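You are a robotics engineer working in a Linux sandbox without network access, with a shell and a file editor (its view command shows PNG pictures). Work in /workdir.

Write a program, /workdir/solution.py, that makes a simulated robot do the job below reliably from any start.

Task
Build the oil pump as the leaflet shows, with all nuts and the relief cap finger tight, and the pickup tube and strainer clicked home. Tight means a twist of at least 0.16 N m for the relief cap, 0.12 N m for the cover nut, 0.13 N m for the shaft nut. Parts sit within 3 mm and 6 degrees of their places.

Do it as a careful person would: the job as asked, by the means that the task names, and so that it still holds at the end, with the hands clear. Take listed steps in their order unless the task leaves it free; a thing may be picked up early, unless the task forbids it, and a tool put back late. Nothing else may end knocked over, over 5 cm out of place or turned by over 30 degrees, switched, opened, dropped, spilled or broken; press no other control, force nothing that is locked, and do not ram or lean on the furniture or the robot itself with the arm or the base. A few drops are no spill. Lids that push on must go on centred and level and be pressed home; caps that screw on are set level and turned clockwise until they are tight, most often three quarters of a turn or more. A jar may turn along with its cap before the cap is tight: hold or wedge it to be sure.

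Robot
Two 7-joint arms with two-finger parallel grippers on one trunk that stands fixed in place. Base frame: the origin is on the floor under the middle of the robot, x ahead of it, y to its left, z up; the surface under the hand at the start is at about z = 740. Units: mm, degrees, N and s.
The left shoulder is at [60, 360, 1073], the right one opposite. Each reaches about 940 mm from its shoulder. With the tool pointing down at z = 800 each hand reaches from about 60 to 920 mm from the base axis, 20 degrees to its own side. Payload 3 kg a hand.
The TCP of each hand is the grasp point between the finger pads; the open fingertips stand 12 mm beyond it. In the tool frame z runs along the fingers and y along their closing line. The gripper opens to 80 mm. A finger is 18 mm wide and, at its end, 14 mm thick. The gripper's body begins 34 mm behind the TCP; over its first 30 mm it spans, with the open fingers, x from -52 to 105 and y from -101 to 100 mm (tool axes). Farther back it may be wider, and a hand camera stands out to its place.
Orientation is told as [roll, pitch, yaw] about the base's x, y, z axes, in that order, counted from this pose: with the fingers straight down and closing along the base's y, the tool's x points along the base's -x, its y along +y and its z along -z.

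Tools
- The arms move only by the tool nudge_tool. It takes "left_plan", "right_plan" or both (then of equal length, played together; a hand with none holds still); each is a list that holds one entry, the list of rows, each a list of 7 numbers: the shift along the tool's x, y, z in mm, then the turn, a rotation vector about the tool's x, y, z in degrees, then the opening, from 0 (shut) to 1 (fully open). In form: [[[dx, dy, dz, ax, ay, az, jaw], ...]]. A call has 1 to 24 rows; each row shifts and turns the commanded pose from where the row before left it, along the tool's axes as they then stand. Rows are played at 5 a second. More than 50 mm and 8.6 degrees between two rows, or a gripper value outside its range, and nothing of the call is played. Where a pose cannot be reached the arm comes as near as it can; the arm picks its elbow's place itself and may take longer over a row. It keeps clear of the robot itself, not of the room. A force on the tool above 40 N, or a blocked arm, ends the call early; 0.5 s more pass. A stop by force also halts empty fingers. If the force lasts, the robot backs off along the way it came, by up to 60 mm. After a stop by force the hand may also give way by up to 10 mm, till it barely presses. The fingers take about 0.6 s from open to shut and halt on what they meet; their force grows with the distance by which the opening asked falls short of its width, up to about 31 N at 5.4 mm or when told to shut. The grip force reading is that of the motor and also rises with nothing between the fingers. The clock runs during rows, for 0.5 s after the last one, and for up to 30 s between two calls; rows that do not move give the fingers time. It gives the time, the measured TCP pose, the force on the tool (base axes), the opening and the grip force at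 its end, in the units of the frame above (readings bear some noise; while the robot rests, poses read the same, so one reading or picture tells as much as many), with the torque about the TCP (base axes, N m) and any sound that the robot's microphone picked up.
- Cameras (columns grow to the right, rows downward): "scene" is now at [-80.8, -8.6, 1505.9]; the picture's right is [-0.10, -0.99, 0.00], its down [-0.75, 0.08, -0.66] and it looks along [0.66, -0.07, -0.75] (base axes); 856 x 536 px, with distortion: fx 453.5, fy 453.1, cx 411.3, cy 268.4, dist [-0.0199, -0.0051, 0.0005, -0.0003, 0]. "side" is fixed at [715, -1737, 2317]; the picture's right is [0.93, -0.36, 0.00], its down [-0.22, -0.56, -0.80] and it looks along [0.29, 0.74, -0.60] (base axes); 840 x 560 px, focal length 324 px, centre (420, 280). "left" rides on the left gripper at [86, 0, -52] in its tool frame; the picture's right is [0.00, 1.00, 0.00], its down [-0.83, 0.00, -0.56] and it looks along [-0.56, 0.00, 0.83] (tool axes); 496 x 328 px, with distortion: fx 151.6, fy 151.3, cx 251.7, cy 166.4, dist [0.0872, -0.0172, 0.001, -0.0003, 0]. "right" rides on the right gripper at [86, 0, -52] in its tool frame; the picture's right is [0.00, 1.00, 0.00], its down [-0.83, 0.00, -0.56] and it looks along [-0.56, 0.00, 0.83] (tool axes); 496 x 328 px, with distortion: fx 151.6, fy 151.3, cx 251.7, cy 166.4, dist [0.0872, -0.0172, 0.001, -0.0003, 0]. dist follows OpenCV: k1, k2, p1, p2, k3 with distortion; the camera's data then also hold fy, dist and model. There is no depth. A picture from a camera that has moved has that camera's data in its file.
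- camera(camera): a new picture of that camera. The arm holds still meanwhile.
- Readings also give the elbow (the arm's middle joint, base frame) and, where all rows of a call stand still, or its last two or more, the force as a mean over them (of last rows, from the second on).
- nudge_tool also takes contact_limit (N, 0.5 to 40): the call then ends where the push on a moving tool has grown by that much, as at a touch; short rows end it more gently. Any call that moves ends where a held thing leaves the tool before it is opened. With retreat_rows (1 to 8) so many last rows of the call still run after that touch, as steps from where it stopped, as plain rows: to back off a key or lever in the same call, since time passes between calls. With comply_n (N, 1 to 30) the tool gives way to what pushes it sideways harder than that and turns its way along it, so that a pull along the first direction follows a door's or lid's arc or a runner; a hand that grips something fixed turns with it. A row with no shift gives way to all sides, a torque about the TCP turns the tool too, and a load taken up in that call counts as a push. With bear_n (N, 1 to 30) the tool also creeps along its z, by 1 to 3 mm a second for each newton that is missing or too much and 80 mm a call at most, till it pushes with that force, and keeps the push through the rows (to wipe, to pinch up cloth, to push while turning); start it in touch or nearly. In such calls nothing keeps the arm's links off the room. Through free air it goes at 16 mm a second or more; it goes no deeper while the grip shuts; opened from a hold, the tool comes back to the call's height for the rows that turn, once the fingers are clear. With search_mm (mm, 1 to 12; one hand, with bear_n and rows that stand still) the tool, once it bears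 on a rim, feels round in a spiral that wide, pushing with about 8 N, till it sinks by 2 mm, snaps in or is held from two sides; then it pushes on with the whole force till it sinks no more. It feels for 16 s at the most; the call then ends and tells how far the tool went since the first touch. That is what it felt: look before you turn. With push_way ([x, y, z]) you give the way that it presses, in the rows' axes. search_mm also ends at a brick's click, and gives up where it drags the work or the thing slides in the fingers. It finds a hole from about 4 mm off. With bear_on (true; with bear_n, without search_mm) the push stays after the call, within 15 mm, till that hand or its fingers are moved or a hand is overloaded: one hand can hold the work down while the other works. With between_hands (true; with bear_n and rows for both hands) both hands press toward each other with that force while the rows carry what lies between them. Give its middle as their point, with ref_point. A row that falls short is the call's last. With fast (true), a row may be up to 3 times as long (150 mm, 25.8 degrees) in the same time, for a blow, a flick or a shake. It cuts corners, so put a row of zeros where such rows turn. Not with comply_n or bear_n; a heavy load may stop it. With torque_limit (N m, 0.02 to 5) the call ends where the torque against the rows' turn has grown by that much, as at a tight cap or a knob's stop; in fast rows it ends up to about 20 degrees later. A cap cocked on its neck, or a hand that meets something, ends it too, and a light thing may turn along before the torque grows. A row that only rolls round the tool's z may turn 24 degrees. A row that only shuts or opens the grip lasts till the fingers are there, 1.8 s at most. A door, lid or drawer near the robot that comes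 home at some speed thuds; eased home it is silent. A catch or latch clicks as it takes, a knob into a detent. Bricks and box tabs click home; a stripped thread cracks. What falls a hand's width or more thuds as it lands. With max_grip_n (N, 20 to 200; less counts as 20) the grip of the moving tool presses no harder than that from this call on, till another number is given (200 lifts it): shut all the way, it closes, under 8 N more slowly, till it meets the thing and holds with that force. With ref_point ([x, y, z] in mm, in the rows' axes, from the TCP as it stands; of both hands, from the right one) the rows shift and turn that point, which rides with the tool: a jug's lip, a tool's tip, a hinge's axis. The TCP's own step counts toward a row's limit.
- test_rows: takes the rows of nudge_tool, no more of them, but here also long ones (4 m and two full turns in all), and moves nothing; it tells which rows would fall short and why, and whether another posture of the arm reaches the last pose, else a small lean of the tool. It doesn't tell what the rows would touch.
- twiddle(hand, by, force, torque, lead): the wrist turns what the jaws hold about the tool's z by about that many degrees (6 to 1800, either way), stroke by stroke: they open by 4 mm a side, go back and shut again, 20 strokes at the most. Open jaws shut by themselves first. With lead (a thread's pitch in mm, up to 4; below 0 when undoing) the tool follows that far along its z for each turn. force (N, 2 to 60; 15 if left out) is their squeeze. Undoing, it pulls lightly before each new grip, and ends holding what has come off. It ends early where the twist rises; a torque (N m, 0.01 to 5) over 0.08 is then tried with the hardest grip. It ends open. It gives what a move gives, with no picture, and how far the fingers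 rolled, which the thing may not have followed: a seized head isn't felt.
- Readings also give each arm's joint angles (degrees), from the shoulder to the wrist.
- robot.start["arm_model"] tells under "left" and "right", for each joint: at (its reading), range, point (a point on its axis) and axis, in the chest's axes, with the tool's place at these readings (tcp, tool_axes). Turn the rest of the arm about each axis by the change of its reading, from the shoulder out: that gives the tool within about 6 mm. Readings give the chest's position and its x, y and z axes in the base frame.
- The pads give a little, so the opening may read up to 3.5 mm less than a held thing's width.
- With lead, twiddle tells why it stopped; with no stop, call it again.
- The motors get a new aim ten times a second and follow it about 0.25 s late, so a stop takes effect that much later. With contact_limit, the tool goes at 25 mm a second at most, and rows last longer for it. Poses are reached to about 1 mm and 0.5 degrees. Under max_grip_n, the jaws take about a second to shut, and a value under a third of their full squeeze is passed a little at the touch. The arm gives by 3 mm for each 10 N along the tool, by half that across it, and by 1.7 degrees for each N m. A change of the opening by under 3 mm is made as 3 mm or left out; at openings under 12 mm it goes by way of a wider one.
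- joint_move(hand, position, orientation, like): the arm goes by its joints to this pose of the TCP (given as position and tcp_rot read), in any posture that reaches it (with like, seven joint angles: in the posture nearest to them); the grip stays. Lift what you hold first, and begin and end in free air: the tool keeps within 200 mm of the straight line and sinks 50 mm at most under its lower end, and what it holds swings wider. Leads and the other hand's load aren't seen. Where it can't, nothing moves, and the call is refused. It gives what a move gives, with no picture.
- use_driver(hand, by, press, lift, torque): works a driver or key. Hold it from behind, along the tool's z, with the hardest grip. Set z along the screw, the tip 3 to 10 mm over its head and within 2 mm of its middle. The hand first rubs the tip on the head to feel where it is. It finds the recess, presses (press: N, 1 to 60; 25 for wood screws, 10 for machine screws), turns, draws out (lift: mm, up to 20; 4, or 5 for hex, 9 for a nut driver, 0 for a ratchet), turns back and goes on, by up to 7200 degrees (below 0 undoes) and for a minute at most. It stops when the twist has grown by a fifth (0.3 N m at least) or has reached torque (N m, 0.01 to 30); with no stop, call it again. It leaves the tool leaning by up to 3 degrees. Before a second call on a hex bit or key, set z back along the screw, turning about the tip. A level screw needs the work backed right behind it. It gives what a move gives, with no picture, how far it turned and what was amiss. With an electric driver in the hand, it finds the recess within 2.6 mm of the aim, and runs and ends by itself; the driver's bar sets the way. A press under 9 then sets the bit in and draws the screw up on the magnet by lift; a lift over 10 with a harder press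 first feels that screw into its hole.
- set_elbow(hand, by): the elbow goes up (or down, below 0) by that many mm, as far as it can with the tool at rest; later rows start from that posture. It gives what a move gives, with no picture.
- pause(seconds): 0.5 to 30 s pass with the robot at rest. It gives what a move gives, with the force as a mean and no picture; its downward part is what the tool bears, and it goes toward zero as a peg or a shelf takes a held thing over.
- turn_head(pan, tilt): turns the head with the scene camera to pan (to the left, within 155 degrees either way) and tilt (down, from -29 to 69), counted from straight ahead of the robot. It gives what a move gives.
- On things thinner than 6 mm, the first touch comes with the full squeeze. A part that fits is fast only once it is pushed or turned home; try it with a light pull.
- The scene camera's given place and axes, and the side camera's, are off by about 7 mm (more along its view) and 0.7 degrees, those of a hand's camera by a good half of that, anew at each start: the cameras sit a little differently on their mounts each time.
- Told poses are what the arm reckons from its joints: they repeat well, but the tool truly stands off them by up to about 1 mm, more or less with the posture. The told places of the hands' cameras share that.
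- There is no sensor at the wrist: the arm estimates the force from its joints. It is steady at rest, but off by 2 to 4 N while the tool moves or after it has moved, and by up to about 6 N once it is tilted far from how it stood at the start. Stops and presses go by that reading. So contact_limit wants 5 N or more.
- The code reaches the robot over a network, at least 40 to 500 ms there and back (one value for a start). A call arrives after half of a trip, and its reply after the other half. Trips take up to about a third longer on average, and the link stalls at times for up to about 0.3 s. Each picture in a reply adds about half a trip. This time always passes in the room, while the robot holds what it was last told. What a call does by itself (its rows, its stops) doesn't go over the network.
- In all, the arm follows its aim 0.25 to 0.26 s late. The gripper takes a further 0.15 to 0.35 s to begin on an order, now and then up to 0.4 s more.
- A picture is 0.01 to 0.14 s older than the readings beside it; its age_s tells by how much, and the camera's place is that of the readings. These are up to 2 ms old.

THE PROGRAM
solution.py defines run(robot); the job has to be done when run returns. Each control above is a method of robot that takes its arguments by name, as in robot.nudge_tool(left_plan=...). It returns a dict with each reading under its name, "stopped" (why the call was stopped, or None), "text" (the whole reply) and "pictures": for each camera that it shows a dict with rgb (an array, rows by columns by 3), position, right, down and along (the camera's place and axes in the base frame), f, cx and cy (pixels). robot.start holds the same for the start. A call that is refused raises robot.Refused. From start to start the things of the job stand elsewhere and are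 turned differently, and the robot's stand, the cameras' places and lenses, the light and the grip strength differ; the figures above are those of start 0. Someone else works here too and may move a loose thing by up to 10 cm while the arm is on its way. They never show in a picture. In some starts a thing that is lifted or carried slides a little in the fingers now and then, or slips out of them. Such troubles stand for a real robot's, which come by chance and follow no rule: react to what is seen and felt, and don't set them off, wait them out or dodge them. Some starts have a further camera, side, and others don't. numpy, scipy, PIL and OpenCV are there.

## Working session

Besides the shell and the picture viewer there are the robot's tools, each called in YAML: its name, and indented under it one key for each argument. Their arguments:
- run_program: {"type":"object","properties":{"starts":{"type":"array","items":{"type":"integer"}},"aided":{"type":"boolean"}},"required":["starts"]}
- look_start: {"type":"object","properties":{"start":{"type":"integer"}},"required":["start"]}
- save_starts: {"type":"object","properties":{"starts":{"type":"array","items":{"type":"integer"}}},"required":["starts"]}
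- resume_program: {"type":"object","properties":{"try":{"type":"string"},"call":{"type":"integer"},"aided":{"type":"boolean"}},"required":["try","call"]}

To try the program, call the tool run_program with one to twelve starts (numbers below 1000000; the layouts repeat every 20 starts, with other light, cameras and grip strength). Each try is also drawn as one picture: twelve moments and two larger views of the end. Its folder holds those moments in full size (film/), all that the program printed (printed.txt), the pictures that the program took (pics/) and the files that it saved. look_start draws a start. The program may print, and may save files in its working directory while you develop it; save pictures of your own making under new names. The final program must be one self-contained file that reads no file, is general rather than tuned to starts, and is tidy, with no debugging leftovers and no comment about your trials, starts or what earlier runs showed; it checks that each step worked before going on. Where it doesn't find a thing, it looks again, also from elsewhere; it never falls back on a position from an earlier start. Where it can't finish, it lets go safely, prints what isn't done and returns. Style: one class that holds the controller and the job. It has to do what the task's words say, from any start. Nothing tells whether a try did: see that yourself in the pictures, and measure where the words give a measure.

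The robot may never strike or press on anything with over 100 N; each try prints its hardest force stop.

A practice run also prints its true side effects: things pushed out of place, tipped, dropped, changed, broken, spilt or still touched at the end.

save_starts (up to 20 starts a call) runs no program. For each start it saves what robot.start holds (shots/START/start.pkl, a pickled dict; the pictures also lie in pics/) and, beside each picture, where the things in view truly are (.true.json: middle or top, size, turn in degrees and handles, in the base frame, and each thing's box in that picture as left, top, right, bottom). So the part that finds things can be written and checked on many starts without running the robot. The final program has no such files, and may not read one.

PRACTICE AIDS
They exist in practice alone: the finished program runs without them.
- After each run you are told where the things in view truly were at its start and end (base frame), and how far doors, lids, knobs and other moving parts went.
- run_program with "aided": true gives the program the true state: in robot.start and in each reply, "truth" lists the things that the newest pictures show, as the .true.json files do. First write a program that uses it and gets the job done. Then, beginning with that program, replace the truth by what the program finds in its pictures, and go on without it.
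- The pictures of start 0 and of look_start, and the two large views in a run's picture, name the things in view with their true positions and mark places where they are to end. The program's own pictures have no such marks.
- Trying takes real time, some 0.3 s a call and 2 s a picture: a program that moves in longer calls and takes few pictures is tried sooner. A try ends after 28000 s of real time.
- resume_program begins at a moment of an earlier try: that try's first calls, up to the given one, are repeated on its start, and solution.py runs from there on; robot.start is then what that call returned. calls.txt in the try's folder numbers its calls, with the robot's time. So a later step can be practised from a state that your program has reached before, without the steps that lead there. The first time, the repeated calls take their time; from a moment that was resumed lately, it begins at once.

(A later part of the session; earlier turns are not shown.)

```bash
cd /workdir; cat src/70_control.py src/75_find.py
```

```text
# --------------------------------------------------------------------------- the controller and the job

class Mishap(Exception):
    """A step did not work out; it can be tried again."""


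class PumpBuilder:
    """Drives the robot and builds the pump."""

    def __init__(self, robot):
        self.robot, self.state = robot, robot.start
        self.aim = {hand: self.pose(hand) for hand in HANDS}
        self.opening = dict.fromkeys(HANDS, 80.0)
        self.mount = {hand: np.zeros(6) for hand in HANDS}
        self.held = dict.fromkeys(HANDS)
        self.parked, self.rest_angles, self.sounds, self.troubled = set(), {}, "", False
        self.body = self.bench = self.lost_at = self.begun = None
        self.walls, self.snags, self.loose, self.fitted = [], [], [], 0
        self.patterns = itertools.cycle([((320, 480, 630, 780), 90, 70), ((280, 430, 580, 730), -90, 0),
                                         ((360, 520, 680, 830), 0, 130)])

    # ----------------------------------------------------------------------- moving

    def call(self, control, **arguments):
        """Runs a control that gives readings and returns why it was stopped, if it was."""
        self.state = getattr(self.robot, control)(**arguments)
        self.sounds += str(self.state.get("heard", ""))
        return self.state["stopped"] or ("out of reach" if "out of reach" in self.state["text"] else None)

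    def reading(self, hand, name):
        return np.array(self.state[f"{hand}_{name}"], float)

    def pose(self, hand):
        place, (roll, pitch, yaw) = self.reading(hand, "position"), self.reading(hand, "tcp_rot")
        wrist = bearing(place - shoulder(hand)) + SIDE[hand] * self.reading(hand, "joint angles")[6]
        return np.array([*place, wrist + wrap(yaw - wrist), pitch, roll])

    def play(self, hand, legs, step=45.0, turn=8.0, **options):
        """Takes a hand along legs, each a pose and an opening, and returns why it was stopped, if it was.

        Rows count from the commanded pose, so that is kept as the hand's aim.
        """
        self.parked.discard(hand)
        stops = [(self.aim[hand], None)]
        for goal, opening in legs:
            stops += [(pose, opening) for pose in steps_along([stops[-1][0], goal], step, turn)[1:] or [goal]]
        for first in range(0, len(stops) - 1, 24):
            batch = stops[first:first + 25]
            rows = [row_between(a, b, opening) for (a, _), (b, opening) in zip(batch, batch[1:])]
            stopped = self.call("nudge_tool", **{f"{hand}_plan": [rows]}, **options)
            self.aim[hand], self.opening[hand] = batch[-1]
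            if "on the row's line" in self.state["text"]:
                self.aim[hand] = nearest_between(batch[0][0], batch[-1][0], self.pose(hand))
            elif stopped:
                self.aim[hand] = self.pose(hand)
            if self.held[hand] and self.reading(hand, "grip_width") < self.held[hand].width / 2:
                self.lost_at, self.held[hand] = self.pose(hand)[:3], None
                raise Mishap("it slipped out of the fingers")
            if stopped:
                return stopped
        return None

    def move(self, hand, *poses, opening=None, **options):
        opening = self.opening[hand] if opening is None else opening
        corners = steps_along([self.aim[hand], *poses], 1e4, 1e4)
        return self.play(hand, [(pose, opening) for pose in corners[1:] or corners], **options)

    def shift(self, hand, vector, **options):
        return self.move(hand, shifted(self.aim[hand], vector), **options)

    def lower(self, hand, z):
        """Lowers a hand gently to a height, or till it touches something."""
        return self.move(hand, lifted(self.aim[hand], z), step=2, contact_limit=7)

    def trim(self, hand, share):
        """Takes a share of the gap between a free hand and its aim for a drift of the commanded pose."""
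        self.aim[hand] = shifted(self.aim[hand], share * (self.pose(hand) - self.aim[hand])[:3])

    def set_jaws(self, hand, opening):
        self.move(hand, opening=opening)

    def turn_of(self, part):
        """The number of the first empty seat that takes a part."""
        return next((n for n in range(self.fitted, len(SEATS)) if SEATS[n].name == part.name), len(SEATS))

    def pump_pieces(self, turn=None):
        """The pieces of the pump, as it is now or as it will be at a later seat's turn."""
        pieces = BODY_PIECES + [piece for seat in SEATS[:turn or self.fitted] for piece in seat.pieces]
        return [] if self.body is None else [placed(self.body, piece) for piece in pieces]

    def obstacles(self, hand, but=(), turn=0):
        """The solids that a hand has to keep clear of, now or at a later turn; among them is the other hand at rest."""
        resting = hull(block((200, -440 * SIDE[hand], 985), (400, -680 * SIDE[hand], 1400)))
        parts = [part for part in self.loose if self.turn_of(part) >= turn and all(part is not other for other in but)]
        return ([resting] + self.walls + self.snags + [solid(piece) for piece in self.pump_pieces(turn)]
                + [solid(piece - 3 * UP * (part.name == "rack"), 1.5) for part in parts for piece in pieces_of(part)])

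    def outline(self, hand, opening=None):
        """Points on a gripper and on what it holds, in the tool's frame."""
        if self.held[hand]:
            return np.vstack([gripper_points(self.reading(hand, "grip_width")), skin(pieces_of(self.held[hand]), 6)])
        return gripper_points(max(self.opening[hand], opening or 0))

    def route(self, hand, goal, opening=None):
        """The poses of a short, clear way: up as far as need be, round the shoulder, and down."""
        start, points, solids = self.aim[hand], self.outline(hand, opening), self.obstacles(hand)
        heights = np.arange(min(start[2], goal[2]), 1040, 20)
        if apart(start, goal) > 130 and self.loose:
            solids.append(solid(block((0, -1000, TABLE), (1200, 1000, max(map(top_of, self.loose))))))
        for least, pull, z in itertools.product((10, 2), (0, 70, 160), heights):
            ends = [lifted(end, max(z, end[2])) for end in (start, goal)]
            way = [ends[0], *swing(hand, *ends, pull), ends[1]]
            path = steps_along(way, 20, 10)
            if (all(strain(hand, pose) < np.inf for pose in path if np.abs(pose - start).max() > 10)
                    and all(gaps(points, pose, solids).min() >= least for pose in [path[-1], *path])):
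                return [*way, goal]
        return None

    def travel(self, hand, goal, opening=None):
        """Takes a hand to a pose through free air, once the other hand is at rest."""
        self.park(HANDS[hand == "left"])
        self.follow(hand, self.route(hand, goal, opening), opening)

    def follow(self, hand, way, opening=None):
        stopped = self.move(hand, *way, opening=opening) if way else "no clear way"
        if stopped:
            raise Mishap(f"the {hand} arm did not arrive: {stopped}")
        gap = self.pose(hand) - self.aim[hand]
        gap[3:] = wrap(gap[3:]) * (np.abs(wrap(gap[3:])).max() > 0.8)
        if np.linalg.norm(gap[:3]) > 3 or gap[3:].any():
            self.aim[hand] = self.aim[hand] + gap
            self.move(hand, way[-1])
        self.trim(hand, 0.25)
        if abs(self.reading(hand, "joint angles")[2]) > 30 and abs(way[-1][4]) < 10:
            self.call("set_elbow", hand=hand, by=100)

    def park(self, hand):
        """Takes a hand to its side, out of the other's way, and its arm back to its usual posture."""
        if hand in self.parked:
            return
        rest = pose_at((340, 560 * SIDE[hand], 1000), 0)
        self.follow(hand, self.route(hand, rest))
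        angles = self.rest_angles.setdefault(hand, self.reading(hand, "joint angles"))
        if np.abs(self.reading(hand, "joint angles") - angles).max() > 20:
            self.call("joint_move", hand=hand, position=rest[:3].tolist(), orientation=[0, 0, 0], like=angles.tolist())
            self.aim[hand] = rest
        self.parked.add(hand)

    # ----------------------------------------------------------------------- looking

    def look(self, hand):
        pose, load = self.pose(hand), self.held[hand]
        view = make_view(self.robot.camera(camera=hand)["pictures"][hand], axes_of(pose))
        view.tcp, view.hand = pose[:3], hand
        remount(view, self.mount[hand])
        hide_gripper(view, self.reading(hand, "grip_width"), pieces_of(load) if load else ())
        add_colour_maps(view)
        if rack_among(self.loose):
            discount_rack(view, rack_among(self.loose))
        return view

    def look_from(self, hand, poses, opening=None):
        """A picture from the first of these poses that has room, or None."""
        self.park(HANDS[hand == "left"])
        points, solids = self.outline(hand, opening), self.obstacles(hand)
        clear = (pose for pose in poses if strain(hand, pose) < 1.3 and gaps(points, pose, solids).min() > 11)
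        for way in filter(None, (self.route(hand, pose, opening) for pose in itertools.islice(clear, 12))):
            self.follow(hand, way, opening)
            return self.look(hand)
        return None

    def look_at(self, hand, place, height, yaw, back=0.0, opening=None):
        """A picture from as near as there is room to this height over a place, this yaw and this far back."""
        changes = sorted(itertools.product(range(-270, 271, 15), range(0, 200, 15), range(0, 130, 15)),
                         key=lambda change: 0.25 * abs(change[0]) + change[1] + 0.9 * change[2])
        poses = (viewpoint(place, height + higher, yaw + turn, back + further) for turn, further, higher in changes)
        return self.look_from(hand, poses, opening)

    def look_across(self, hand, yaw):
        """A picture of the pump from beside it, so that the part in the hand does not hang over its open bores."""
        centre, pump = at_height(self.body, FACE), self.pump_pieces()
        poses = [viewpoint(centre, height, yaw + turn, 45, side * aside) for turn in range(-270, 271, 15)
                 for height in (130, 160, 190) for side in (1, -1) for aside in (100, 120, 140)]
        poses.sort(key=lambda pose: apart(pose, self.aim[hand]) + 2 * apart(pose, centre) + pose[2] + abs(pose[3] - yaw) / 4)
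        return self.look_from(hand, (pose for pose in poses if not covers(pump, pose, 45)))

    def scan(self, places, turn=0):
        """Pictures of the bench from above these places, each taken by the hand of that side, turned inward by turn."""
        hands = [HANDS[int(y < -100)] for _, y in places]
        views = [self.look_at(hand, np.array([x, y, TABLE]), 240, -SIDE[hand] * (90 if x > 700 else turn), opening=0)
                 for hand, (x, y) in sorted(zip(hands, places), key=lambda stop: stop[0] in self.parked)]
        return [view for view in views if view]

    def scan_rows(self, rows, shift=0, turn=0):
        columns = enumerate((420, 210, 0, -200, -410, -620))
        return self.scan([(x, y + shift) for column, y in columns for x in rows[::(-1) ** column]], turn)

    def map_room(self, views):
        self.bench, (leaflet, *boxes) = map_bench(views)
        self.walls = [solid(leaflet, 3)] + [solid(box, 15) for box in boxes]

    def calibrate_cameras(self, views):
        """Finds the body and, from its gasket, how each hand's camera sits on its mount."""
        guesses, tried = [find_gasket(view, (600, -100), (330, 450)) for view in views], []
        for _ in range(4):
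            for hand in HANDS:
                self.park(hand)
            scene = add_colour_maps(make_view(self.robot.camera(camera="scene")["pictures"]["scene"]))
            guesses.append(find_gasket(scene, (600, -100), (330, 450)))
            self.body = max(guesses, key=lambda guess: guess[1] - sum(apart(guess[0], at) < 30 for at in tried))[0]
            centre, shares = at_height(self.body, FACE), []
            tried.append(centre)
            for hand in sorted(HANDS, key=lambda hand: apart(shoulder(hand), centre)):
                yaw = bearing(centre - shoulder(hand))
                close = [self.look_at(hand, centre, height, yaw + turn, back)
                         for turn, height, back in ((0, 200, 0), (0, 130, 90), (80, 130, 30), (-80, 130, 30))]
                close = [view for view in close if view]
                if not close:
                    break
                start = max((find_gasket(view, centre, (140, 140)) for view in close), key=lambda guess: guess[1])[0]
                self.mount[hand], found, share = calibrate(close, self.body if shares else start)
                if share < 0.6:
                    break
                self.body = self.body if shares else found
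                shares.append(share)
            if len(shares) == len(HANDS):
                return
        raise Mishap("the pump's body was not found")

    def survey(self):
        """Finds the body, the bench's free room and the parts."""
        views = self.scan_rows((300, 450))
        self.map_room(views)
        self.calibrate_cameras(views[1::3])
        for view in views:
            remount(view, self.mount[view.hand])
        views += self.scan_rows((605, 760))
        self.map_room(views)
        self.update_map(views, 0.22)
        for part in [part for part in self.loose if part.score < (0.5 if part.tilt else 0.42) and part.name != "rack"]:
            self.lose(part)
            self.search()
        if len(self.loose) < len(SEATS) + 1:
            self.search()

    def update_map(self, views, poorest):
        """Adds to the map those parts that it lacks and that the views show."""
        wanted = ["rack"] + [seat.name for seat in SEATS[self.fitted:]]
        for part in self.loose:
            wanted.remove(part.name)
        self.loose = find_parts(views, wanted, self.loose, self.pump_pieces(), self.bench, poorest)

    def forget(self, part):
        self.loose = [other for other in self.loose if other is not part]

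    def lose(self, part):
        self.forget(part)
        self.lost_at = middle_of(part)

    def check_map(self, views, parts):
        """Takes those of these parts off the map that the views do not show in their places."""
        for part in parts:
            if match_part(views_of(views, part.foot, 4), part, 6).score < 0.25:
                self.forget(part)

    def search(self):
        """Looks for what the map lacks, round the place where a part was lost or, failing that, all over the bench."""
        count, near, self.lost_at = len(self.loose), self.lost_at, None
        if near is not None:
            views = self.scan([near[:2] + way for way in ((-150, 80), (-150, -80), (0, -80), (0, 80))])
            self.check_map(views, [part for part in self.loose if part.name != "rack" and apart(part.foot, near) < 140])
            self.update_map(views, 0.36)
        if len(self.loose) <= count:
            views = self.scan_rows(*next(self.patterns))
            self.check_map(views, self.loose)
            self.update_map(views, 0.22)

    def inspect(self, hand, part, yaw):
        """A part as it shows from close above; it takes the place of the roughly known one on the map."""
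        sort, top = part.kind, at_height(middle_of(part), top_of(part))
        view = self.look_at(hand, top, 70 + 0.7 * sort.radius, yaw, 10 + 0.4 * sort.radius, sort.opening)
        self.forget(part)
        found = recognise(view, part, self.loose) if view else part
        if found.score < (0.3 if apart(middle_of(found), top) < 7 else 0.45):
            self.lose(part)
            raise Mishap("it is no longer where it was seen")
        self.loose.append(found)
        return found

    def locate_body(self, hand, yaw):
        """Measures where the body stands now, by its gasket or by the cover on it."""
        names = [seat.name for seat in SEATS[:self.fitted]]
        centre, higher = at_height(self.body, FACE), 70 * ("tube" in names)
        looks = [(functools.partial(self.look_at, hand, centre, height + higher, yaw + turn, 45), reach)
                 for height, turn, reach in ((130, 0, 0), (130, 60, 0), (200, -60, 130), (200, 0, 130))]
        for look, reach in [(functools.partial(self.look_across, hand, yaw), 0)] * bool(self.held[hand]) + looks:
            view = look()
            if view is None:
                continue
            if "cover" in names:
                found, share = covered_pose(view, self.body, reach, SEATS[names.index("cover") + 1:self.fitted])
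            else:
                found, share = gasket_pose(view, self.body, reach)
            if share > (0.3 if "tube" in names else 0.5):
                self.body = found
                return
        raise Mishap("the pump's body was not found")
```

```bash
cd /workdir; cat src/80_job.py; cat dev/hook.py dev/full.py dev/chaos.py
```

```text
    # ----------------------------------------------------------------------- taking and setting down

    def seat_goal(self, seat):
        """Where a part is held when it is home, or when it is let go to sink home by itself."""
        part = make_part(seat.name, placed(self.body, [*seat.place, 0]), self.body[2], 0, seat.foot + seat.drop)
        return goal_for(part, seat.period, seat.sweeps, 1 if seat.thread else 58.5 if seat.name == "tube" else 27)

    def free_spots(self, part, near):
        """Places on the bench with room all round for a part, those first that are near and easy to reach."""
        cells = survey_grid(TABLE)[::15, ::15][ndimage.binary_erosion(self.bench, iterations=45)[::15, ::15]]
        things = [self.pump_pieces()] + [pieces_of(other) for other in self.loose if other is not part]
        cells = [cell for cell in cells if not any(covers(thing, cell, part.kind.radius + 45) for thing in things)]
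        costs = [apart(cell, near) / 300 + sum(min(strain(hand, pose_at(cell + 30 * UP, 0)), 2) for hand in HANDS)
                 + sum(covers(thing, cell, part.kind.radius + 80) for thing in things) / 2 for cell in cells]
        spots_found = []
        for index in np.argsort(costs):
            if all(apart(cells[index], other) > 70 for other in spots_found):
                spots_found.append(cells[index])
        return spots_found[:8]

    def stopovers(self, part, near, rough=False):
        """Goals on the bench for a part: first those that right it, then those that only give it more room."""
        tilts = [righting(part)] + [tilt for tilt in part.kind.lies if righting(part) < tilt <= part.tilt]
        for tilt, spot in itertools.product([part.tilt] if rough else tilts, self.free_spots(part, near)):
            yield from goals_at(part.name, spot, tilt)

    def room(self, but, turn=0):
        return {hand: self.obstacles(hand, but, turn) for hand in HANDS}

    def next_move(self, part, hands=HANDS):
        """The plan that takes a part to its seat or to a better place on the bench.

        It goes to the bench if it is not its turn, if it has fallen over or may lie propped on something, or to spare
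        a leaning grip. If it cannot be taken properly, a rough grip moves it to open ground.
        """
        turn, ways = self.turn_of(part), grips(part)
        solids, later, home = self.room([part]), self.room([part], turn), self.seat_goal(SEATS[turn])
        propped = any(covers(pieces_of(other), along_axis(part, height), 10) for other in self.loose
                      if other is not part for height in (0, part.kind.height))
        ready = turn == self.fitted and (part.tilt == 0 or (part.name == "tube" and not propped))
        plan = plan_move(hands, part, ways, home, solids) if ready else None
        if plan and plan.lean <= 2:
            return Record(**vars(plan), direct=True)
        for rough in (False,) if plan else (False, True):
            ways = usable(hands, rough_grips(part) if rough else ways, solids)
            for goal in self.stopovers(part, middle_of(part), rough) if ways else ():
                relay = plan_move(hands, part, ways, goal, solids)
                if relay and (plan is None or relay.lean < plan.lean) and (rough or leads_on(goal, home, later)):
                    return Record(**vars(relay), direct=False)
        return plan and Record(**vars(plan), direct=True)

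    def best_move(self, parts):
        """The plan for the one of these parts that is easiest to move on, or None."""
        return min(filter(None, map(self.next_move, parts)), key=lambda plan: (not plan.direct, plan.cost), default=None)

    def choose(self, seat):
        """The next move on the way to filling a seat.

        Parts that the growing pump would hem in are moved aside first, and so are those that block the wanted one.
        """
        if self.lost_at is not None or not any(part.name == seat.name for part in self.loose):
            self.search()
        due = [part for part in self.loose if part.name == seat.name]
        later = [part for part in self.loose if self.fitted < self.turn_of(part) < len(SEATS)]
        hemmed = (part for part in later if apart(middle_of(part), self.body) < 220
                  and awkwardness(part, self.room([part], self.turn_of(part))) > awkwardness(part, self.room([part])) + 2)
        blocking = (other for other in later if any(apart(middle_of(part), middle_of(other)) < 160
                                                    and awkwardness(part, self.room([part, other])) < np.inf for part in due))
        plan = self.best_move(hemmed) or self.best_move(due) or self.best_move(blocking)
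        if plan is None:
            self.snags = []
            for part in due:
                self.lose(part)
            raise Mishap("there is no way to take it" if due else "it was not found")
        return plan

    def fetch(self, seat):
        """Takes up the part for a seat, by way of the bench if need be, and returns the plan for putting it in."""
        for _ in range(7):
            plan = self.choose(seat)
            if plan.direct and seat.name in BULKY:
                self.locate_body(plan.hand, plan.put[3])
            for sure in (False, True):
                plan = self.next_move(self.inspect(plan.hand, plan.part, plan.pick[3]), [plan.hand])
                if plan is None or self.hover(plan) or sure:
                    break
            if plan:
                self.grasp(plan)
                if plan.direct:
                    return plan
                self.set_down(plan.hand, plan.goal, plan.put[3])
        raise Mishap("there is no way to take it")

    def hover(self, plan):
        """Takes the open hand over a part and tells whether the part is still there."""
        part = plan.part
        self.travel(plan.hand, shifted(plan.pick, (top_of(part) + 29 - plan.pick[2]) * UP), plan.opening)
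        found = match_part([self.look(plan.hand)], part, 12)
        return found.score > 0.3 and apart(found.foot, part.foot) < 3

    def grasp(self, plan):
        """Takes hold of a part. Where the fingers meet something, they are kept away from there in the next try."""
        hand, part, pick = plan.hand, plan.part, plan.pick
        if self.move(hand, pick, step=5, contact_limit=8) and self.pose(hand)[2] > pick[2] + 2:
            tips = [piece @ axes_of(pick).T + pick[:3] for piece in finger_pieces(plan.opening + 10)[:2]]
            self.snags += [solid(tip, -4) for tip in tips]
            self.lose(part)
            raise Mishap("the fingers met something on their way down")
        self.set_jaws(hand, 0)
        held = taken(part, plan) if plan.rough else in_hand(part, pose_at(self.pose(hand)[:3], *pick[3:]))
        leeway = 80 if plan.rough else 8 if part.tilt or plan.lean > 2 else 2.5
        if not -2.5 < self.reading(hand, "grip_width") - held.width < leeway:
            self.set_jaws(hand, plan.opening)
            self.lose(part)
            raise Mishap("the fingers did not close on it")
        self.forget(part)
        self.held[hand], self.snags = held, []

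    def release(self, hand, opening):
        self.held[hand] = None
        if self.opening[hand] == 0:
            self.set_jaws(hand, opening)

    def set_down(self, hand, goal, yaw):
        """Stands or lays the part in a hand on the bench."""
        put = put_near(self.held[hand], goal, yaw)
        self.travel(hand, shifted(put, 22 * UP))
        self.lower(hand, put[2] - 4)
        axes = axes_of(put) @ self.held[hand].axes
        self.loose.append(make_part(goal.name, middle_of(goal), bearing(axes[:, 0] + axes[:, 2]), goal.tilt))
        self.release(hand, self.held[hand].release)
        self.shift(hand, 45 * UP, step=12)
        if goal.tilt not in (0, *goal.kind.lies):
            self.lose(self.loose[-1])

    def recover(self, hand):
        """Frees a hand after a mishap; what it holds goes back on the bench."""
        if not self.held[hand] and self.opening[hand] == 0 and self.reading(hand, "grip_width") > 5:
            self.set_jaws(hand, min(self.reading(hand, "grip_width") + 11, 80))
        if self.pose(hand)[2] < 900:
            self.shift(hand, 45 * UP, step=8)
        if self.held[hand]:
            self.begun, solids = None, self.obstacles(hand)
            for goal in self.stopovers(self.held[hand], self.pose(hand)):
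                put = best_put(hand, self.held[hand], goal, solids, {})[1]
                if put is not None:
                    self.set_down(hand, goal, put[3])
                    return
            raise Mishap("there is no room to set it down")

    # ----------------------------------------------------------------------- fitting

    def feel_for_hole(self, hand):
        """Lets the part in a hand feel round for its hole; tells whether it sank or is held from two sides."""
        start = self.pose(hand)
        self.play(hand, [(self.aim[hand], 0)] * 3, bear_n=10, search_mm=3.5, push_way=(-axes_of(start)[2]).tolist())
        self.aim[hand] = self.pose(hand)
        return self.pose(hand)[2] < start[2] - 1.5 or apart(self.pose(hand), start) < 1.2

    def wind_down(self, hand, put, sweep):
        """Turns a gear to and fro under a light push till it sinks into mesh, or over the flats of its shaft."""
        touch, pivot = self.aim[hand], self.aim[hand][:3] + axes_of(self.aim[hand]) @ self.held[hand].foot
        steps = np.linspace(0, sweep, sweep // 25 + 1)
        for turn in steps[1:] if put[3] - touch[3] < sweep / 2 else steps[-2::-1]:
            self.move(hand, shifted(swivel(touch, pivot, put[3] - turn), -3.5 * UP), turn=4)
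            if self.pose(hand)[2] < touch[2] - 2.2:
                return
        self.move(hand, lifted(self.aim[hand], self.pose(hand)[2] + 2))

    def insert(self, hand, seat, put, sweep):
        """Lowers the part in a hand into its place, as far as it goes without force."""
        end, in_hole = put[2] + seat.thread, False
        self.move(hand, shifted(put, (seat.entry + 4 - seat.foot - seat.drop) * UP), step=4, contact_limit=7)
        for attempt in range(6):
            self.lower(hand, end - 2.5 * (not seat.drop))
            left = self.pose(hand)[2] - end
            if left < (1.5 if seat.thread else 3.5) or (in_hole and left < (13 if seat.clicks else 7)):
                return
            if seat.keyed and attempt % 3 < 2 and left < seat.keyed - seat.foot + 6:
                self.wind_down(hand, put, sweep)
            else:
                in_hole = self.feel_for_hole(hand)
        raise Mishap("it did not go in")

    def feel_top(self, hand, seat):
        """Sets the fingertips on a part that the hand has let go, and returns how far above its seat it stands."""
        sort, start = KINDS[seat.name], self.aim[hand]
        place = placed(self.body, [*seat.place, seat.foot + sort.crown + 12.3])
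        opening, solids = (sort.width - 8) * (sort.width > 20), self.obstacles(hand)
        points = gripper_points(opening)
        poses = [pose_at(place, start[3] + turn, pitch) for pitch in (0, start[4]) for turn in (0, 30, -30, 60, -60)]
        touch = min(poses, key=lambda pose: strain(hand, pose) + crowding(points, pose, solids)
                    + np.abs(pose - start)[3] / 20 + abs(pose[4]) / 4)
        touch[2] += 9 * np.sin(np.radians(abs(touch[4])))
        above = shifted(touch, 12 * UP)
        self.play(hand, [(lifted(start, above[2]), self.opening[hand]), (above, self.opening[hand])])
        self.set_jaws(hand, opening)
        self.lower(hand, touch[2] - 5)
        return self.pose(hand)[2] - touch[2]

    def press_home(self, hand, most):
        """Pushes down, by no more than most, till something clicks or the push is a firm one, and eases off."""
        start = self.pose(hand)[2]
        for _ in range(int(most / 2) + 6):
            if ("snap" in self.sounds or self.pose(hand)[2] < start - most or self.shift(hand, -2 * UP)
                    or self.reading(hand, "contact_force")[2] > 31):
                break
        self.move(hand, lifted(self.aim[hand], self.pose(hand)[2]))

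    def push_home(self, hand, seat):
        """Lets go of a part in its place and makes sure that it is home."""
        if seat.clicks:
            self.press_home(hand, 9)
        self.release(hand, KINDS[seat.name].release)
        if seat.drop > KINDS[seat.name].height:
            return
        proud = self.feel_top(hand, seat)
        if proud > 1.5 or (seat.clicks and "snap" not in self.sounds):
            before = self.pose(hand)[2]
            self.press_home(hand, proud + 3)
            proud -= before - self.pose(hand)[2]
        self.begun.proud = proud
        self.shift(hand, 15 * UP, step=8)
        if abs(proud) > 3 or (seat.clicks and "snap" not in self.sounds):
            raise Mishap(f"it stands {proud:.0f} mm off its seat")

    def take_again(self, seat):
        """Grips the part anew that was left in its place before it was home."""
        plan, sort = self.begun, KINDS[seat.name]
        self.locate_body(plan.hand, plan.put[3])
        plan.put = put_near(plan.held, self.seat_goal(seat), plan.put[3])
        grip = shifted(plan.put, max(plan.proud, 0) * UP)
        self.travel(plan.hand, lifted(grip, max(grip[2], seat.foot + sort.height) + 30), sort.release)
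        self.move(plan.hand, grip, step=4, contact_limit=7)
        self.set_jaws(plan.hand, 0)
        if self.reading(plan.hand, "grip_width") < sort.width - 3:
            self.begun, self.lost_at = None, grip[:3] if self.lost_at is None else self.lost_at
            raise Mishap("it is not in its place")
        self.lost_at = None

    def fit(self, seat):
        """Brings a part to its seat, or goes on with one that was left there, and makes sure that it is home."""
        fresh = self.begun is None
        if fresh:
            plan = self.fetch(seat)
            if seat.name not in BULKY:
                self.locate_body(plan.hand, plan.put[3])
            plan.held, plan.proud, self.sounds = self.held[plan.hand], 0.0, ""
            plan.put = put_near(plan.held, self.seat_goal(seat), plan.put[3])
            self.travel(plan.hand, shifted(plan.put, (seat.top + 12 - seat.foot - seat.drop) * UP))
            self.begun = plan
        else:
            plan = self.begun
            self.take_again(seat)
        if fresh or not seat.thread:
            self.held[plan.hand] = plan.held
            self.insert(plan.hand, seat, plan.put, plan.sweep)
        if seat.thread:
            self.screw(plan.hand, seat, plan.put, plan.sweep, fresh)
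        else:
            self.push_home(plan.hand, seat)
        self.begun = None

    # ----------------------------------------------------------------------- screwing

    def run_down(self, hand, seat, put, sweep, next_yaw):
        """Starts a nut on its thread and spins it to a little short of its seat, with its flats set for the next yaw.

        The strokes give way to the side force, so that the hand finds the thread's axis, which is returned.
        """
        def turned_on(pose, angle):
            return shifted(yawed(pose, -angle), -PITCH * angle / 360 * UP)

        total, jaw = (seat.thread / PITCH - 0.15) * 360, KINDS[seat.name].release
        total -= (total - put[3] + next_yaw) % 60
        axis = self.pose(hand)[:3] + axes_of(put) @ self.held[hand].foot
        pressed = pose_at(self.aim[hand][:3] - 3 * UP, put[3])
        self.move(hand, pressed, turned_on(pressed, sweep), turn=12)
        self.held[hand] = None
        for done in np.arange(sweep, total - 1, sweep):
            axis = axis + 0.07 * np.clip(self.reading(hand, "contact_force"), -10, 10)
            start = pose_at(at_height(axis, put[2] + seat.thread - PITCH * done / 360 + 1), put[3])
            end = turned_on(start, min(sweep, total - done))
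            self.play(hand, [(self.aim[hand], jaw), (start, jaw), (start, 0), (end, 0)], 1, 24, torque_limit=0.6)
            self.trim(hand, 0.3 * UP)
            if self.reading(hand, "grip_width") < KINDS[seat.name].width - 3:
                raise Mishap("it has come off its thread")
        return axis

    def tighten(self, hand, seat, start, sweep, strokes, bracing=None):
        """Turns a nut in short steps from a start pose on, till it is tight.

        It is tight once it has thrice held its twist with some to spare, or its corners force the fingers apart.
        The twist is the fall of the wrist's moment as the fingers open.
        """
        sort, narrowest, firm = KINDS[seat.name], np.inf, 0
        for _ in range(strokes):
            self.move(hand, start, opening=sort.release, **({} if start[4] else {"step": 1, "turn": 24}))
            self.trim(hand, 0.7 * UP)
            slack = self.reading(hand, "moment")[2]
            for turn in range(12, sweep + 1, 12):
                if bracing:
                    self.brace(bracing)
                shut = [(yawed(start, 12 - turn), 0)] * (self.opening[hand] > 0)
                self.play(hand, shut + [(yawed(start, -turn), 0)])
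                wider = self.reading(hand, "grip_width") - sort.width
                if wider < -3:
                    raise Mishap("it has come off its thread")
                narrowest = min(narrowest, wider)
                forced = narrowest < 0.8 and narrowest + 0.45 < wider < sort.width / 6
                if firm or forced or self.reading(hand, "moment")[2] - slack > seat.twist:
                    self.call("pause", seconds=0.5)
                    loaded = self.reading(hand, "moment")[2]
                    self.set_jaws(hand, sort.release)
                    slack = self.reading(hand, "moment")[2]
                    firm = firm + 1 if loaded - slack > 1.4 * seat.twist else 0
                    if firm == 3 or (forced and loaded - slack > 0.7 * seat.twist):
                        return
            if self.opening[hand] == 0:
                self.set_jaws(hand, sort.release)
        raise Mishap("it did not get tight")

    def brace(self, way):
        """Presses the holder's fingertips against the drive gear, unless they still press on it."""
        holder, inward = way.holder, axes_of(way.brace)[:, 2]
        if self.reading(holder, "contact_force") @ inward > -12:
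            self.move(holder, shifted(way.brace, -10 * inward), step=5, contact_limit=10)
            self.trim(holder, 0.7)
            self.move(holder, shifted(way.brace, -8 * inward), shifted(way.brace, 6 * inward), step=2, contact_limit=6)
            self.play(holder, [(self.aim[holder], 0)] * 3, bear_n=20, bear_on=True)

    def screw(self, hand, seat, put, sweep, fresh):
        """Screws a nut tight; a fresh one is still at the top of its thread."""
        way = self.plan_bracing() if seat.name == "shaft nut" else None
        axis = self.run_down(hand, seat, put, sweep, way.start[3] if way else put[3]) if fresh else put[:3]
        self.release(hand, KINDS[seat.name].release)
        if way is None:
            self.tighten(hand, seat, pose_at(at_height(axis, put[2] + 0.3), put[3]), sweep, 3 * 360 // sweep)
            return
        back = shifted(way.brace, -40 * axes_of(way.brace)[:, 2])
        self.travel(way.holder, back, 0)
        try:
            self.brace(way)
            self.follow(way.turner, self.route(way.turner, shifted(way.start, 25 * UP), 33), 33)
            self.tighten(way.turner, seat, way.start, 60, 18, way)
        finally:
            self.set_jaws(way.turner, 33)
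            self.park(way.turner)
            self.follow(way.holder, [back])

    def plan_bracing(self):
        shaft = placed(self.body, [*LONG_SHAFT, 0])
        way = min((bracing(holder, shaft, -yaw * SIDE[holder], self.obstacles(holder))
                   for holder in HANDS for yaw in range(60, 121, 10)), key=lambda way: way.cost)
        if way.cost == np.inf:
            raise Mishap("there is no room to hold the drive gear")
        return way

    # ----------------------------------------------------------------------- the job

    def attempt(self, step, name):
        """Tries a step several times, with both hands freed after each mishap; tells whether it worked."""
        for _ in range(9):
            try:
                for hand in set(HANDS) - self.parked if self.troubled else ():
                    self.recover(hand)
                self.troubled = False
                step()
                return True
            except (Mishap, self.robot.Refused) as trouble:
                self.troubled = True
                print(f"{name}: {trouble}")
        return False

    def build(self):
        if self.attempt(self.survey, "survey"):
            for seat in SEATS:
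                if not self.attempt(functools.partial(self.fit, seat), seat.name):
                    break
                self.fitted += 1
        for hand in sorted(HANDS, key=lambda hand: hand in self.parked):
            self.attempt(functools.partial(self.park, hand), f"{hand} arm")
        left = [seat.name for seat in SEATS[self.fitted:]]
        print("Not fitted: " + ", ".join(left) if left else "The pump is built.")


def run(robot):
    PumpBuilder(robot).build()

import pickle, time, traceback
KNOWN={h+k for h in HANDS for k in('_position','_tcp_rot','_contact_force','_moment','_grip_width','_grasp_force','_joint angles','_elbow','_mean force')}|{h+" joints allow a turn about the tool's z of" for h in HANDS}|{'clock','chest position','chest axes','head pan, tilt','stopped','stops so far'}
class Spy:
    """wraps the robot: logs calls, saves pictures"""
    def __init__(s,robot): s.r=robot; s.start=robot.start; s.n=0; s.last=robot.start; s.tag='x'; s.truth=None; s.Refused=robot.Refused; s.log=open('log.txt','w'); s.job=None
    def __getattr__(s,name):
        def f(**kw):
            o=getattr(s.r,name)(**kw); s.n+=1
            if 'left_position' in o:
                s.last=o; hs=[h for h in HANDS if h+'_plan' in kw or kw.get('hand')==h] or HANDS
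                for h in hs:
                    ex={k:v for k,v in kw.items() if not k.endswith('_plan') and k!='hand'}
                    extra=[l[:200] for l in o["text"].split("\n") if l.split(':')[0] not in KNOWN]
                    st=(o['stopped'] or '').replace("the force on the tool changed by as much as was asked","touch").split("; the commanded")[0]
                    print(f"#{s.n} t{o['clock']} {name[:5]}{len(kw.get(h+'_plan',[[]])[0])} {h[0]} {o[h+'_position']} {o[h+'_tcp_rot']} F{o[h+'_contact_force']} M{o[h+'_moment'][2]} w{o[h+'_grip_width']} g{o[h+'_grasp_force']:.0f} j{[int(a) for a in o[h+'_joint angles']]}",ex or '',st,extra or '',file=s.log,flush=True)
            elif name=='camera':
                h=kw['camera']; d=dict(o['pictures'][h]); d['read']={k:v for k,v in s.last.items() if k not in('pictures','arm_model','text','truth')}; d['truth']=s.truth=o.get('truth'); d['hand']=h
                j=s.job; d['mount']=j.mount.get(h); d['body']=j.body; d['held']=slim(j.held.get(h)); d['loose']=[slim(p) for p in j.loose]; d['nfit']=j.fitted
                pickle.dump(d,open(f'{s.n:04d}_{s.tag}.pkl','wb')); print(f'#{s.n} camera {h} {s.tag}',file=s.log,flush=True)
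            else: print(f'#{s.n} {name}',o['text'][:300].replace('\n',' | '),file=s.log,flush=True)
            return o
        return f
def slim(p): return p and {k:v for k,v in vars(p).items() if k!='kind'}

NM={'long-shaft gear':'long gear','short-shaft gear':'short gear','relief plunger':'plunger','relief spring':'spring','flanged bush':'bush','pump cover':'cover','pickup tube':'tube','pickup strainer':'strainer'}
I=lambda a:np.rint(a).astype(int).tolist()
feels=[]
def instrument(j,spy):
    def say(*a): print('>',*a,file=spy.log,flush=True)
    def wrapm(name,pre=None,post=None):
        f=getattr(j,name)
        def g(*a,**k):
            if pre: pre(*a,**k)
            r=f(*a,**k)
            if post: post(r,*a,**k)
            return r
        setattr(j,name,g)
    def tag(t): spy.tag=t.replace(' ','-')
    def near(name,p):
        T=[t for t in spy.truth or [] if NM.get(t['name'],t['name'])==name]
        return min(T,key=lambda t:np.linalg.norm(np.subtract(t['centre'],p))) if T else None
    def tdiff(p):
        m=middle_of(p); t=near(p.name,m)
        return f"true-est {np.round(np.subtract(t['centre'],m),1).tolist()} yaw {t['yaw']}/{p.yaw:.0f} tilt {t['tilt']}" if t else ''
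    def heldtrue(hand):
        h=j.held[hand]
        if h and spy.truth:
            P=j.pose(hand); A=axes_of(P); m=P[:3]+A@middle_of(h); t=near(h.name,m)
            if t:
                d=np.subtract(t['centre'],m); say('held',h.name,(A.T@d).round(1).tolist(),'tilt',t['tilt'])
                if np.abs(d).max()>2 or t['tilt']>2: print(f"  #{spy.n} SLID {h.name} tool {(A.T@d).round(1).tolist()} tilt {t['tilt']}")
    def bodytrue():
        t=near('oil pump body',[600,0,770])
        return (np.r_[np.array(t['centre'][:2])-23.4*heading(t['yaw'])[:2],t['yaw']]-j.body).round(1).tolist() if t else ''
    wrapm('survey',lambda:tag('survey'),lambda r:print(f"survey t{j.state['clock']:.0f} n{len(j.loose)}",[(p.name,p.tilt,round(p.score,2)) for p in j.loose if p.score<.45 or (p.tilt and p.name!='tube')]))
    wrapm('fit',lambda s:say('FIT',s.name,j.fitted),lambda r,s:say('DONE',s.name))
    old={}
    wrapm('search',lambda:(old.update({id(p):p for p in j.loose}),tag('search'),print(f'  #{spy.n} search',j.lost_at is not None and I(j.lost_at))),lambda r:print('   found',[(p.name,I(middle_of(p)),p.tilt,round(float(p.score),2)) for p in j.loose if id(p) not in old]))
    wrapm('inspect',lambda h,p,y:tag('nadir_'+p.name),lambda r,h,p,y:say('inspect',p.name,round(r.score,2),(middle_of(r)-middle_of(p)).round(1).tolist(),tdiff(r)))
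    wrapm('hover',lambda pl:(tag('hover_'+pl.part.name),say('plan',pl.hand,'direct' if pl.direct else 'ROUGH' if pl.rough else 'RELAY',round(pl.cost,1),I(pl.pick),I(pl.put),pl.sweep)),lambda r,pl:r or print(f'  #{spy.n} hover doubt',pl.part.name))
    wrapm('locate_body',lambda h,y:tag('body'),lambda r,h,y:(say('body',j.body.round(1).tolist(),bodytrue()),heldtrue(h)))
    wrapm('look_across',None,lambda r,h,y:say('across',I((j.pose(h)[:3]-at_height(j.body,0))@about_z(j.body[2])),r is not None))
    wrapm('feel_top',None,lambda r,h,s:(say('proud',round(r,1)),abs(r)>1.2 and print(f'  #{spy.n} proud {s.name} {r:.1f}')))
    wrapm('feel_for_hole',lambda h:say('feel'),lambda r,h:feels.append(j.held[h].name.split()[-1]+'' if r else j.held[h].name+f'!{spy.n}'))
    wrapm('wind_down',lambda *a:say('wind'))
    wrapm('take_again',lambda s:print(f'  #{spy.n} take again',s.name))
    wrapm('set_down',lambda h,g,y:print(f'  #{spy.n} set down',g.name,g.tilt,'ROUGH'*(j.held[h].width==9)))
    wrapm('recover',lambda h:print(f'  #{spy.n} recover',h))
    wrapm('tighten',lambda *a:say('tighten'),lambda *a:say('tight'))
    def inhand(h,seat,*a):
        if seat.name in BULKY: tag('held_'+seat.name); j.look(h); heldtrue(h)
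    wrapm('insert',inhand)
def run(robot):
    spy=Spy(robot); j=PumpBuilder(spy); spy.job=j; t0=time.process_time(); instrument(j,spy)
    try: j.build()
    except Exception: traceback.print_exc(file=__import__('sys').stdout)
    print('feels',' '.join(feels))
    print(f"end t{j.state['clock']:.0f} cpu{time.process_time()-t0:.0f} calls{spy.n}")
exec_full=run
def run(robot):
    import random,sys
    sys.stdout=open('out.txt','w',buffering=1)
    spy=Spy(robot); j=PumpBuilder(spy); spy.job=j; t0=time.process_time(); instrument(j,spy)
    rng=random.Random(int(robot.start['pictures']['left']['rgb'].sum())); st=Record(armed=None,done=set(),fails=0)
    grasp,call,fit=j.grasp,j.call,j.fit
    def grasp2(plan):
        grasp(plan)
        if j.fitted not in st.done and plan.direct and rng.random()<(.5 if plan.part.name=='cover nut' else 1): st.armed=4 if rng.random()<.3 else rng.randint(5,13)
        if plan.direct: st.done.add(j.fitted)
    def call2(control,**kw):
        h=[h for h in HANDS if h+'_plan' in kw and j.held[h]]
        if st.armed and h:
            h=h[0]; rows=kw[h+'_plan'][0]; k=max(min(st.armed-4,len(rows)-3),0); k=min(k,1) if j.held[h].name in BULKY else k; st.armed=None; w=min(j.held[h].kind.width+14,80)/80
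            call(control,**{h+'_plan':[rows[:k]+[r[:6]+[w] for r in rows[k:k+3]]]})
            call(control,**{h+'_plan':[[[0]*7]]})
            print(f'#{spy.n} DROP',j.held[h].name,I(j.pose(h)[:3]),'body frame',I((j.pose(h)[:3]-at_height(j.body,0))@about_z(j.body[2]))[:2]); print('> DROP',file=spy.log)
            return 'dropped'
        return call(control,**kw)
    j.grasp,j.call=grasp2,call2
    def attempt(step,name):
        seen=[]
        for _ in range(9):
            try:
                for hand in set(HANDS)-j.parked if j.troubled else (): j.recover(hand)
                j.troubled=False; step(); return True
            except (Mishap,robot.Refused) as e:
                j.troubled=True; seen.append(str(e))
                if 'slipped' not in str(e) or len(seen)>1: print(f'  #{spy.n} {name}: {e}')
                if seen.count(str(e))>=3-2*('not found' in str(e)): break
        print(f'#{spy.n} FAILED',name)
        if name in('survey','cover','long gear','tube','drive gear'): return False
        if name in KINDS:
            j.begun=None; j.lost_at=None
            if sum(p.name==name for p in j.loose)>=sum(s.name==name for s in SEATS[j.fitted:]): j.forget([p for p in j.loose if p.name==name][0])
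        return True
    j.attempt=attempt
    try: j.build()
    except Exception: traceback.print_exc(file=__import__('sys').stdout)
    print(f"end t{j.state['clock']:.0f} cpu{time.process_time()-t0:.0f} calls{spy.n}")
```

```bash
cd /workdir; cat dev/b6.py dev/b7.py dev/sub.py dev/b3.py dev/jb.py dev/c1.py; ls; ls runs 2>/dev/null | tail -5
```

```text
exec(open('/workdir/dev/b3.py').read().split("if __name__")[0])
def case(r,n,name,half=90,k=1.65):
    f=[f for f in before(r,n) if 'nadir' in f][-1]; v=loadview(f); L=[unslim(q) for q in v.d['loose']]; p=min([q for q in L if q.name==name],key=lambda q:apart(middle_of(q),v.place))
    a=refine(v,p); b=recognise(loadview(f),p,[q for q in L if q is not p]); T=[t for t in v.d['truth'] if NM.get(t['name'],t['name'])==name]; t=min(T,key=lambda t:apart(t['centre'],middle_of(p))) if T else None
    print(r[-3:],n,name,'cam',I(v.place-middle_of(p)),'refine',round(a.score,2),'recog',b.tilt,round(b.score,2),I(middle_of(b)),round(b.yaw),'true',t and (t['centre'],t['tilt']))
    im=show(v,b,half,k).copy(); cv2.putText(im,f'{r[-3:]} {n} {name}',(4,14),0,.5,(255,255,0)); return im
if __name__=='__main__':
    mont([case('032_start'+r,n,nm) for r,n,nm in (('161',223,'short gear'),('172',1083,'tube'),('161',1098,'tube'),('165',758,'cover nut'),('172',445,'bush'),('174',169,'dowel'),('177',199,'long gear'),('177',211,'long gear'),('177',225,'long gear'),('177',239,'long gear'),('177',320,'long gear'),('161',1128,'tube'))],4)
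exec(open('/workdir/dev/b3.py').read().split("if __name__")[0])
import collections
S=collections.defaultdict(list)
for r in sorted(glob.glob('/workdir/runs/03[02]_*')+glob.glob('/workdir/runs/028_*')):
    for l in open(r+'/log.txt'):
        if l.startswith('> inspect'):
            w=l[10:].split(' [')[0].rsplit(' ',1); S[w[0]].append((float(w[1]),r[-3:]))
for k,v in S.items(): print(k,len(v),np.median([a for a,b in v]),sorted(v)[:6])
f=[f for f in before('032_start172',1083) if 'nadir' in f][-1]; v=loadview(f); p=[unslim(q) for q in v.d['loose'] if q['name']=='tube'][0]
m=outline_mask(v,pieces_of(p)); print('warm in tube',np.quantile(v.warm[m],[.25,.5,.75,.9]),'map',v.maps['warm'][m].mean(),'bench',v.bench_colour,'rack overlap',(m&outline_mask(v,pieces_of([unslim(q) for q in v.d['loose'] if q['name']=='rack'][0]))).mean())
mont([gam(v.rgb),v.maps['warm']],2)
def sub(p,*pairs):
    p='/workdir/src/'+p; s=open(p).read()
    for a,b in zip(pairs[::2],pairs[1::2]):
        assert s.count(a)==1,(p,a,s.count(a)); s=s.replace(a,b)
    open(p,'w').write(s)
def cut(p,a,b,new):
    p='/workdir/src/'+p; s=open(p).read(); i=s.index(a); k=s.index(b,i+1) if b else len(s)
    open(p,'w').write(s[:i]+new+s[k:])
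exec(open('/workdir/dev/jb.py').read())
CASES=[('031_start141',129,'dowel'),('031_start143',123,'dowel'),('031_start143',132,'dowel'),('031_start150',121,'dowel'),('031_start152',106,'dowel'),('031_start157',259,'spring'),('030_start122',226,'spring'),('031_start152',192,'long gear'),('031_start141',224,'short gear'),('031_start154',867,'cover nut'),('031_start147',695,'relief cap'),('031_start157',415,'cover')]
def before(r,n): return [f for f in sorted(glob.glob(f'/workdir/runs/{r}/*.pkl')) if os.path.basename(f)[:4].isdigit() and int(os.path.basename(f)[:4])<=n]
if __name__=='__main__':
  ims=[]
  for r,n,name in CASES:
    fs=before(r,n); nad=[f for f in fs[-4:] if 'nadir' in f or 'hover' in f]
    if nad: v=loadview(nad[0]); p=[unslim(q) for q in v.d['loose'] if q['name']==name]; p=min(p,key=lambda q:apart(q.foot,v.tcp))
    else:
        nx=[f for f in before(r,n+30) if f not in fs][0]; vs=[loadview(f) for f in fs[-4:]]
        import re; m=re.findall(r"found \[\('%s', \[(\d+), (-?\d+), (\d+)"%name,open(f'/workdir/runs/{r}/printed.txt').read().split(f'#{n} ')[0])[-1]; p=np.array(m,float); v=views_of(vs,p,1)[0]
    im=show(v,p,60 if nad else 40,2.5 if nad else 3.75).copy(); cv2.putText(im,f'{r[-3:]} {n} {name}',(4,14),0,.5,(255,255,0)); ims.append(im)
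  mont(ims,4)
exec(open('/workdir/dev/lay.py').read())
I=lambda a:np.rint(a).astype(int).tolist()
def jobat(f,n):
    d=pickle.load(open(f,'rb')); j=job(n%20); j.body=d['body']; j.loose=[unslim(p) for p in d['loose']]; j.fitted=d['nfit']; j.search=lambda:None; return j,d
import glob,re,sys,collections
tot=collections.Counter()
for r in sorted(glob.glob(f'/workdir/runs/{sys.argv[1]}_*')):
    s=open(r+'/out.txt').read(); ch=re.split(r'(?m)^(?=#\d+ DROP)',s); o=[]
    for c in ch[1:]:
        m=re.match(r'#(\d+) DROP ([a-z ]+) \[',c); f=re.search(r"found \[(.*)\]",c); t=re.search(r"\('%s', \[.*?\], ([\d.]+)"%m.group(2),f.group(1)) if f else None
        bad='FAILED' in c; n=len(re.findall(r'(?m)^  #\d+ [a-z ]+: ',c)); tot['drops']+=1; tot['fail']+=bad; tot['tilt'+(t.group(1) if t else '?')]+=1
        if bad or n or not t or t.group(1)!='0': o.append(f"{m.group(1)}:{m.group(2).replace(' ','-')}/{t.group(1) if t else '?'}"+'R'*c.count('ROUGH')+'s'*c.count('set down')+'!'*n+' FAIL'*bad)
    print(r[-3:],len(ch)-1,' | '.join(o),'PRE-FAIL'*('FAILED' in ch[0]),'TB'*('Traceback' in s))
print(dict(tot))
dev
mk.sh
pics
runs
shots
solution.py
src
start0
v
032_start167
032_start170
032_start172
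032_start174
032_start177
```

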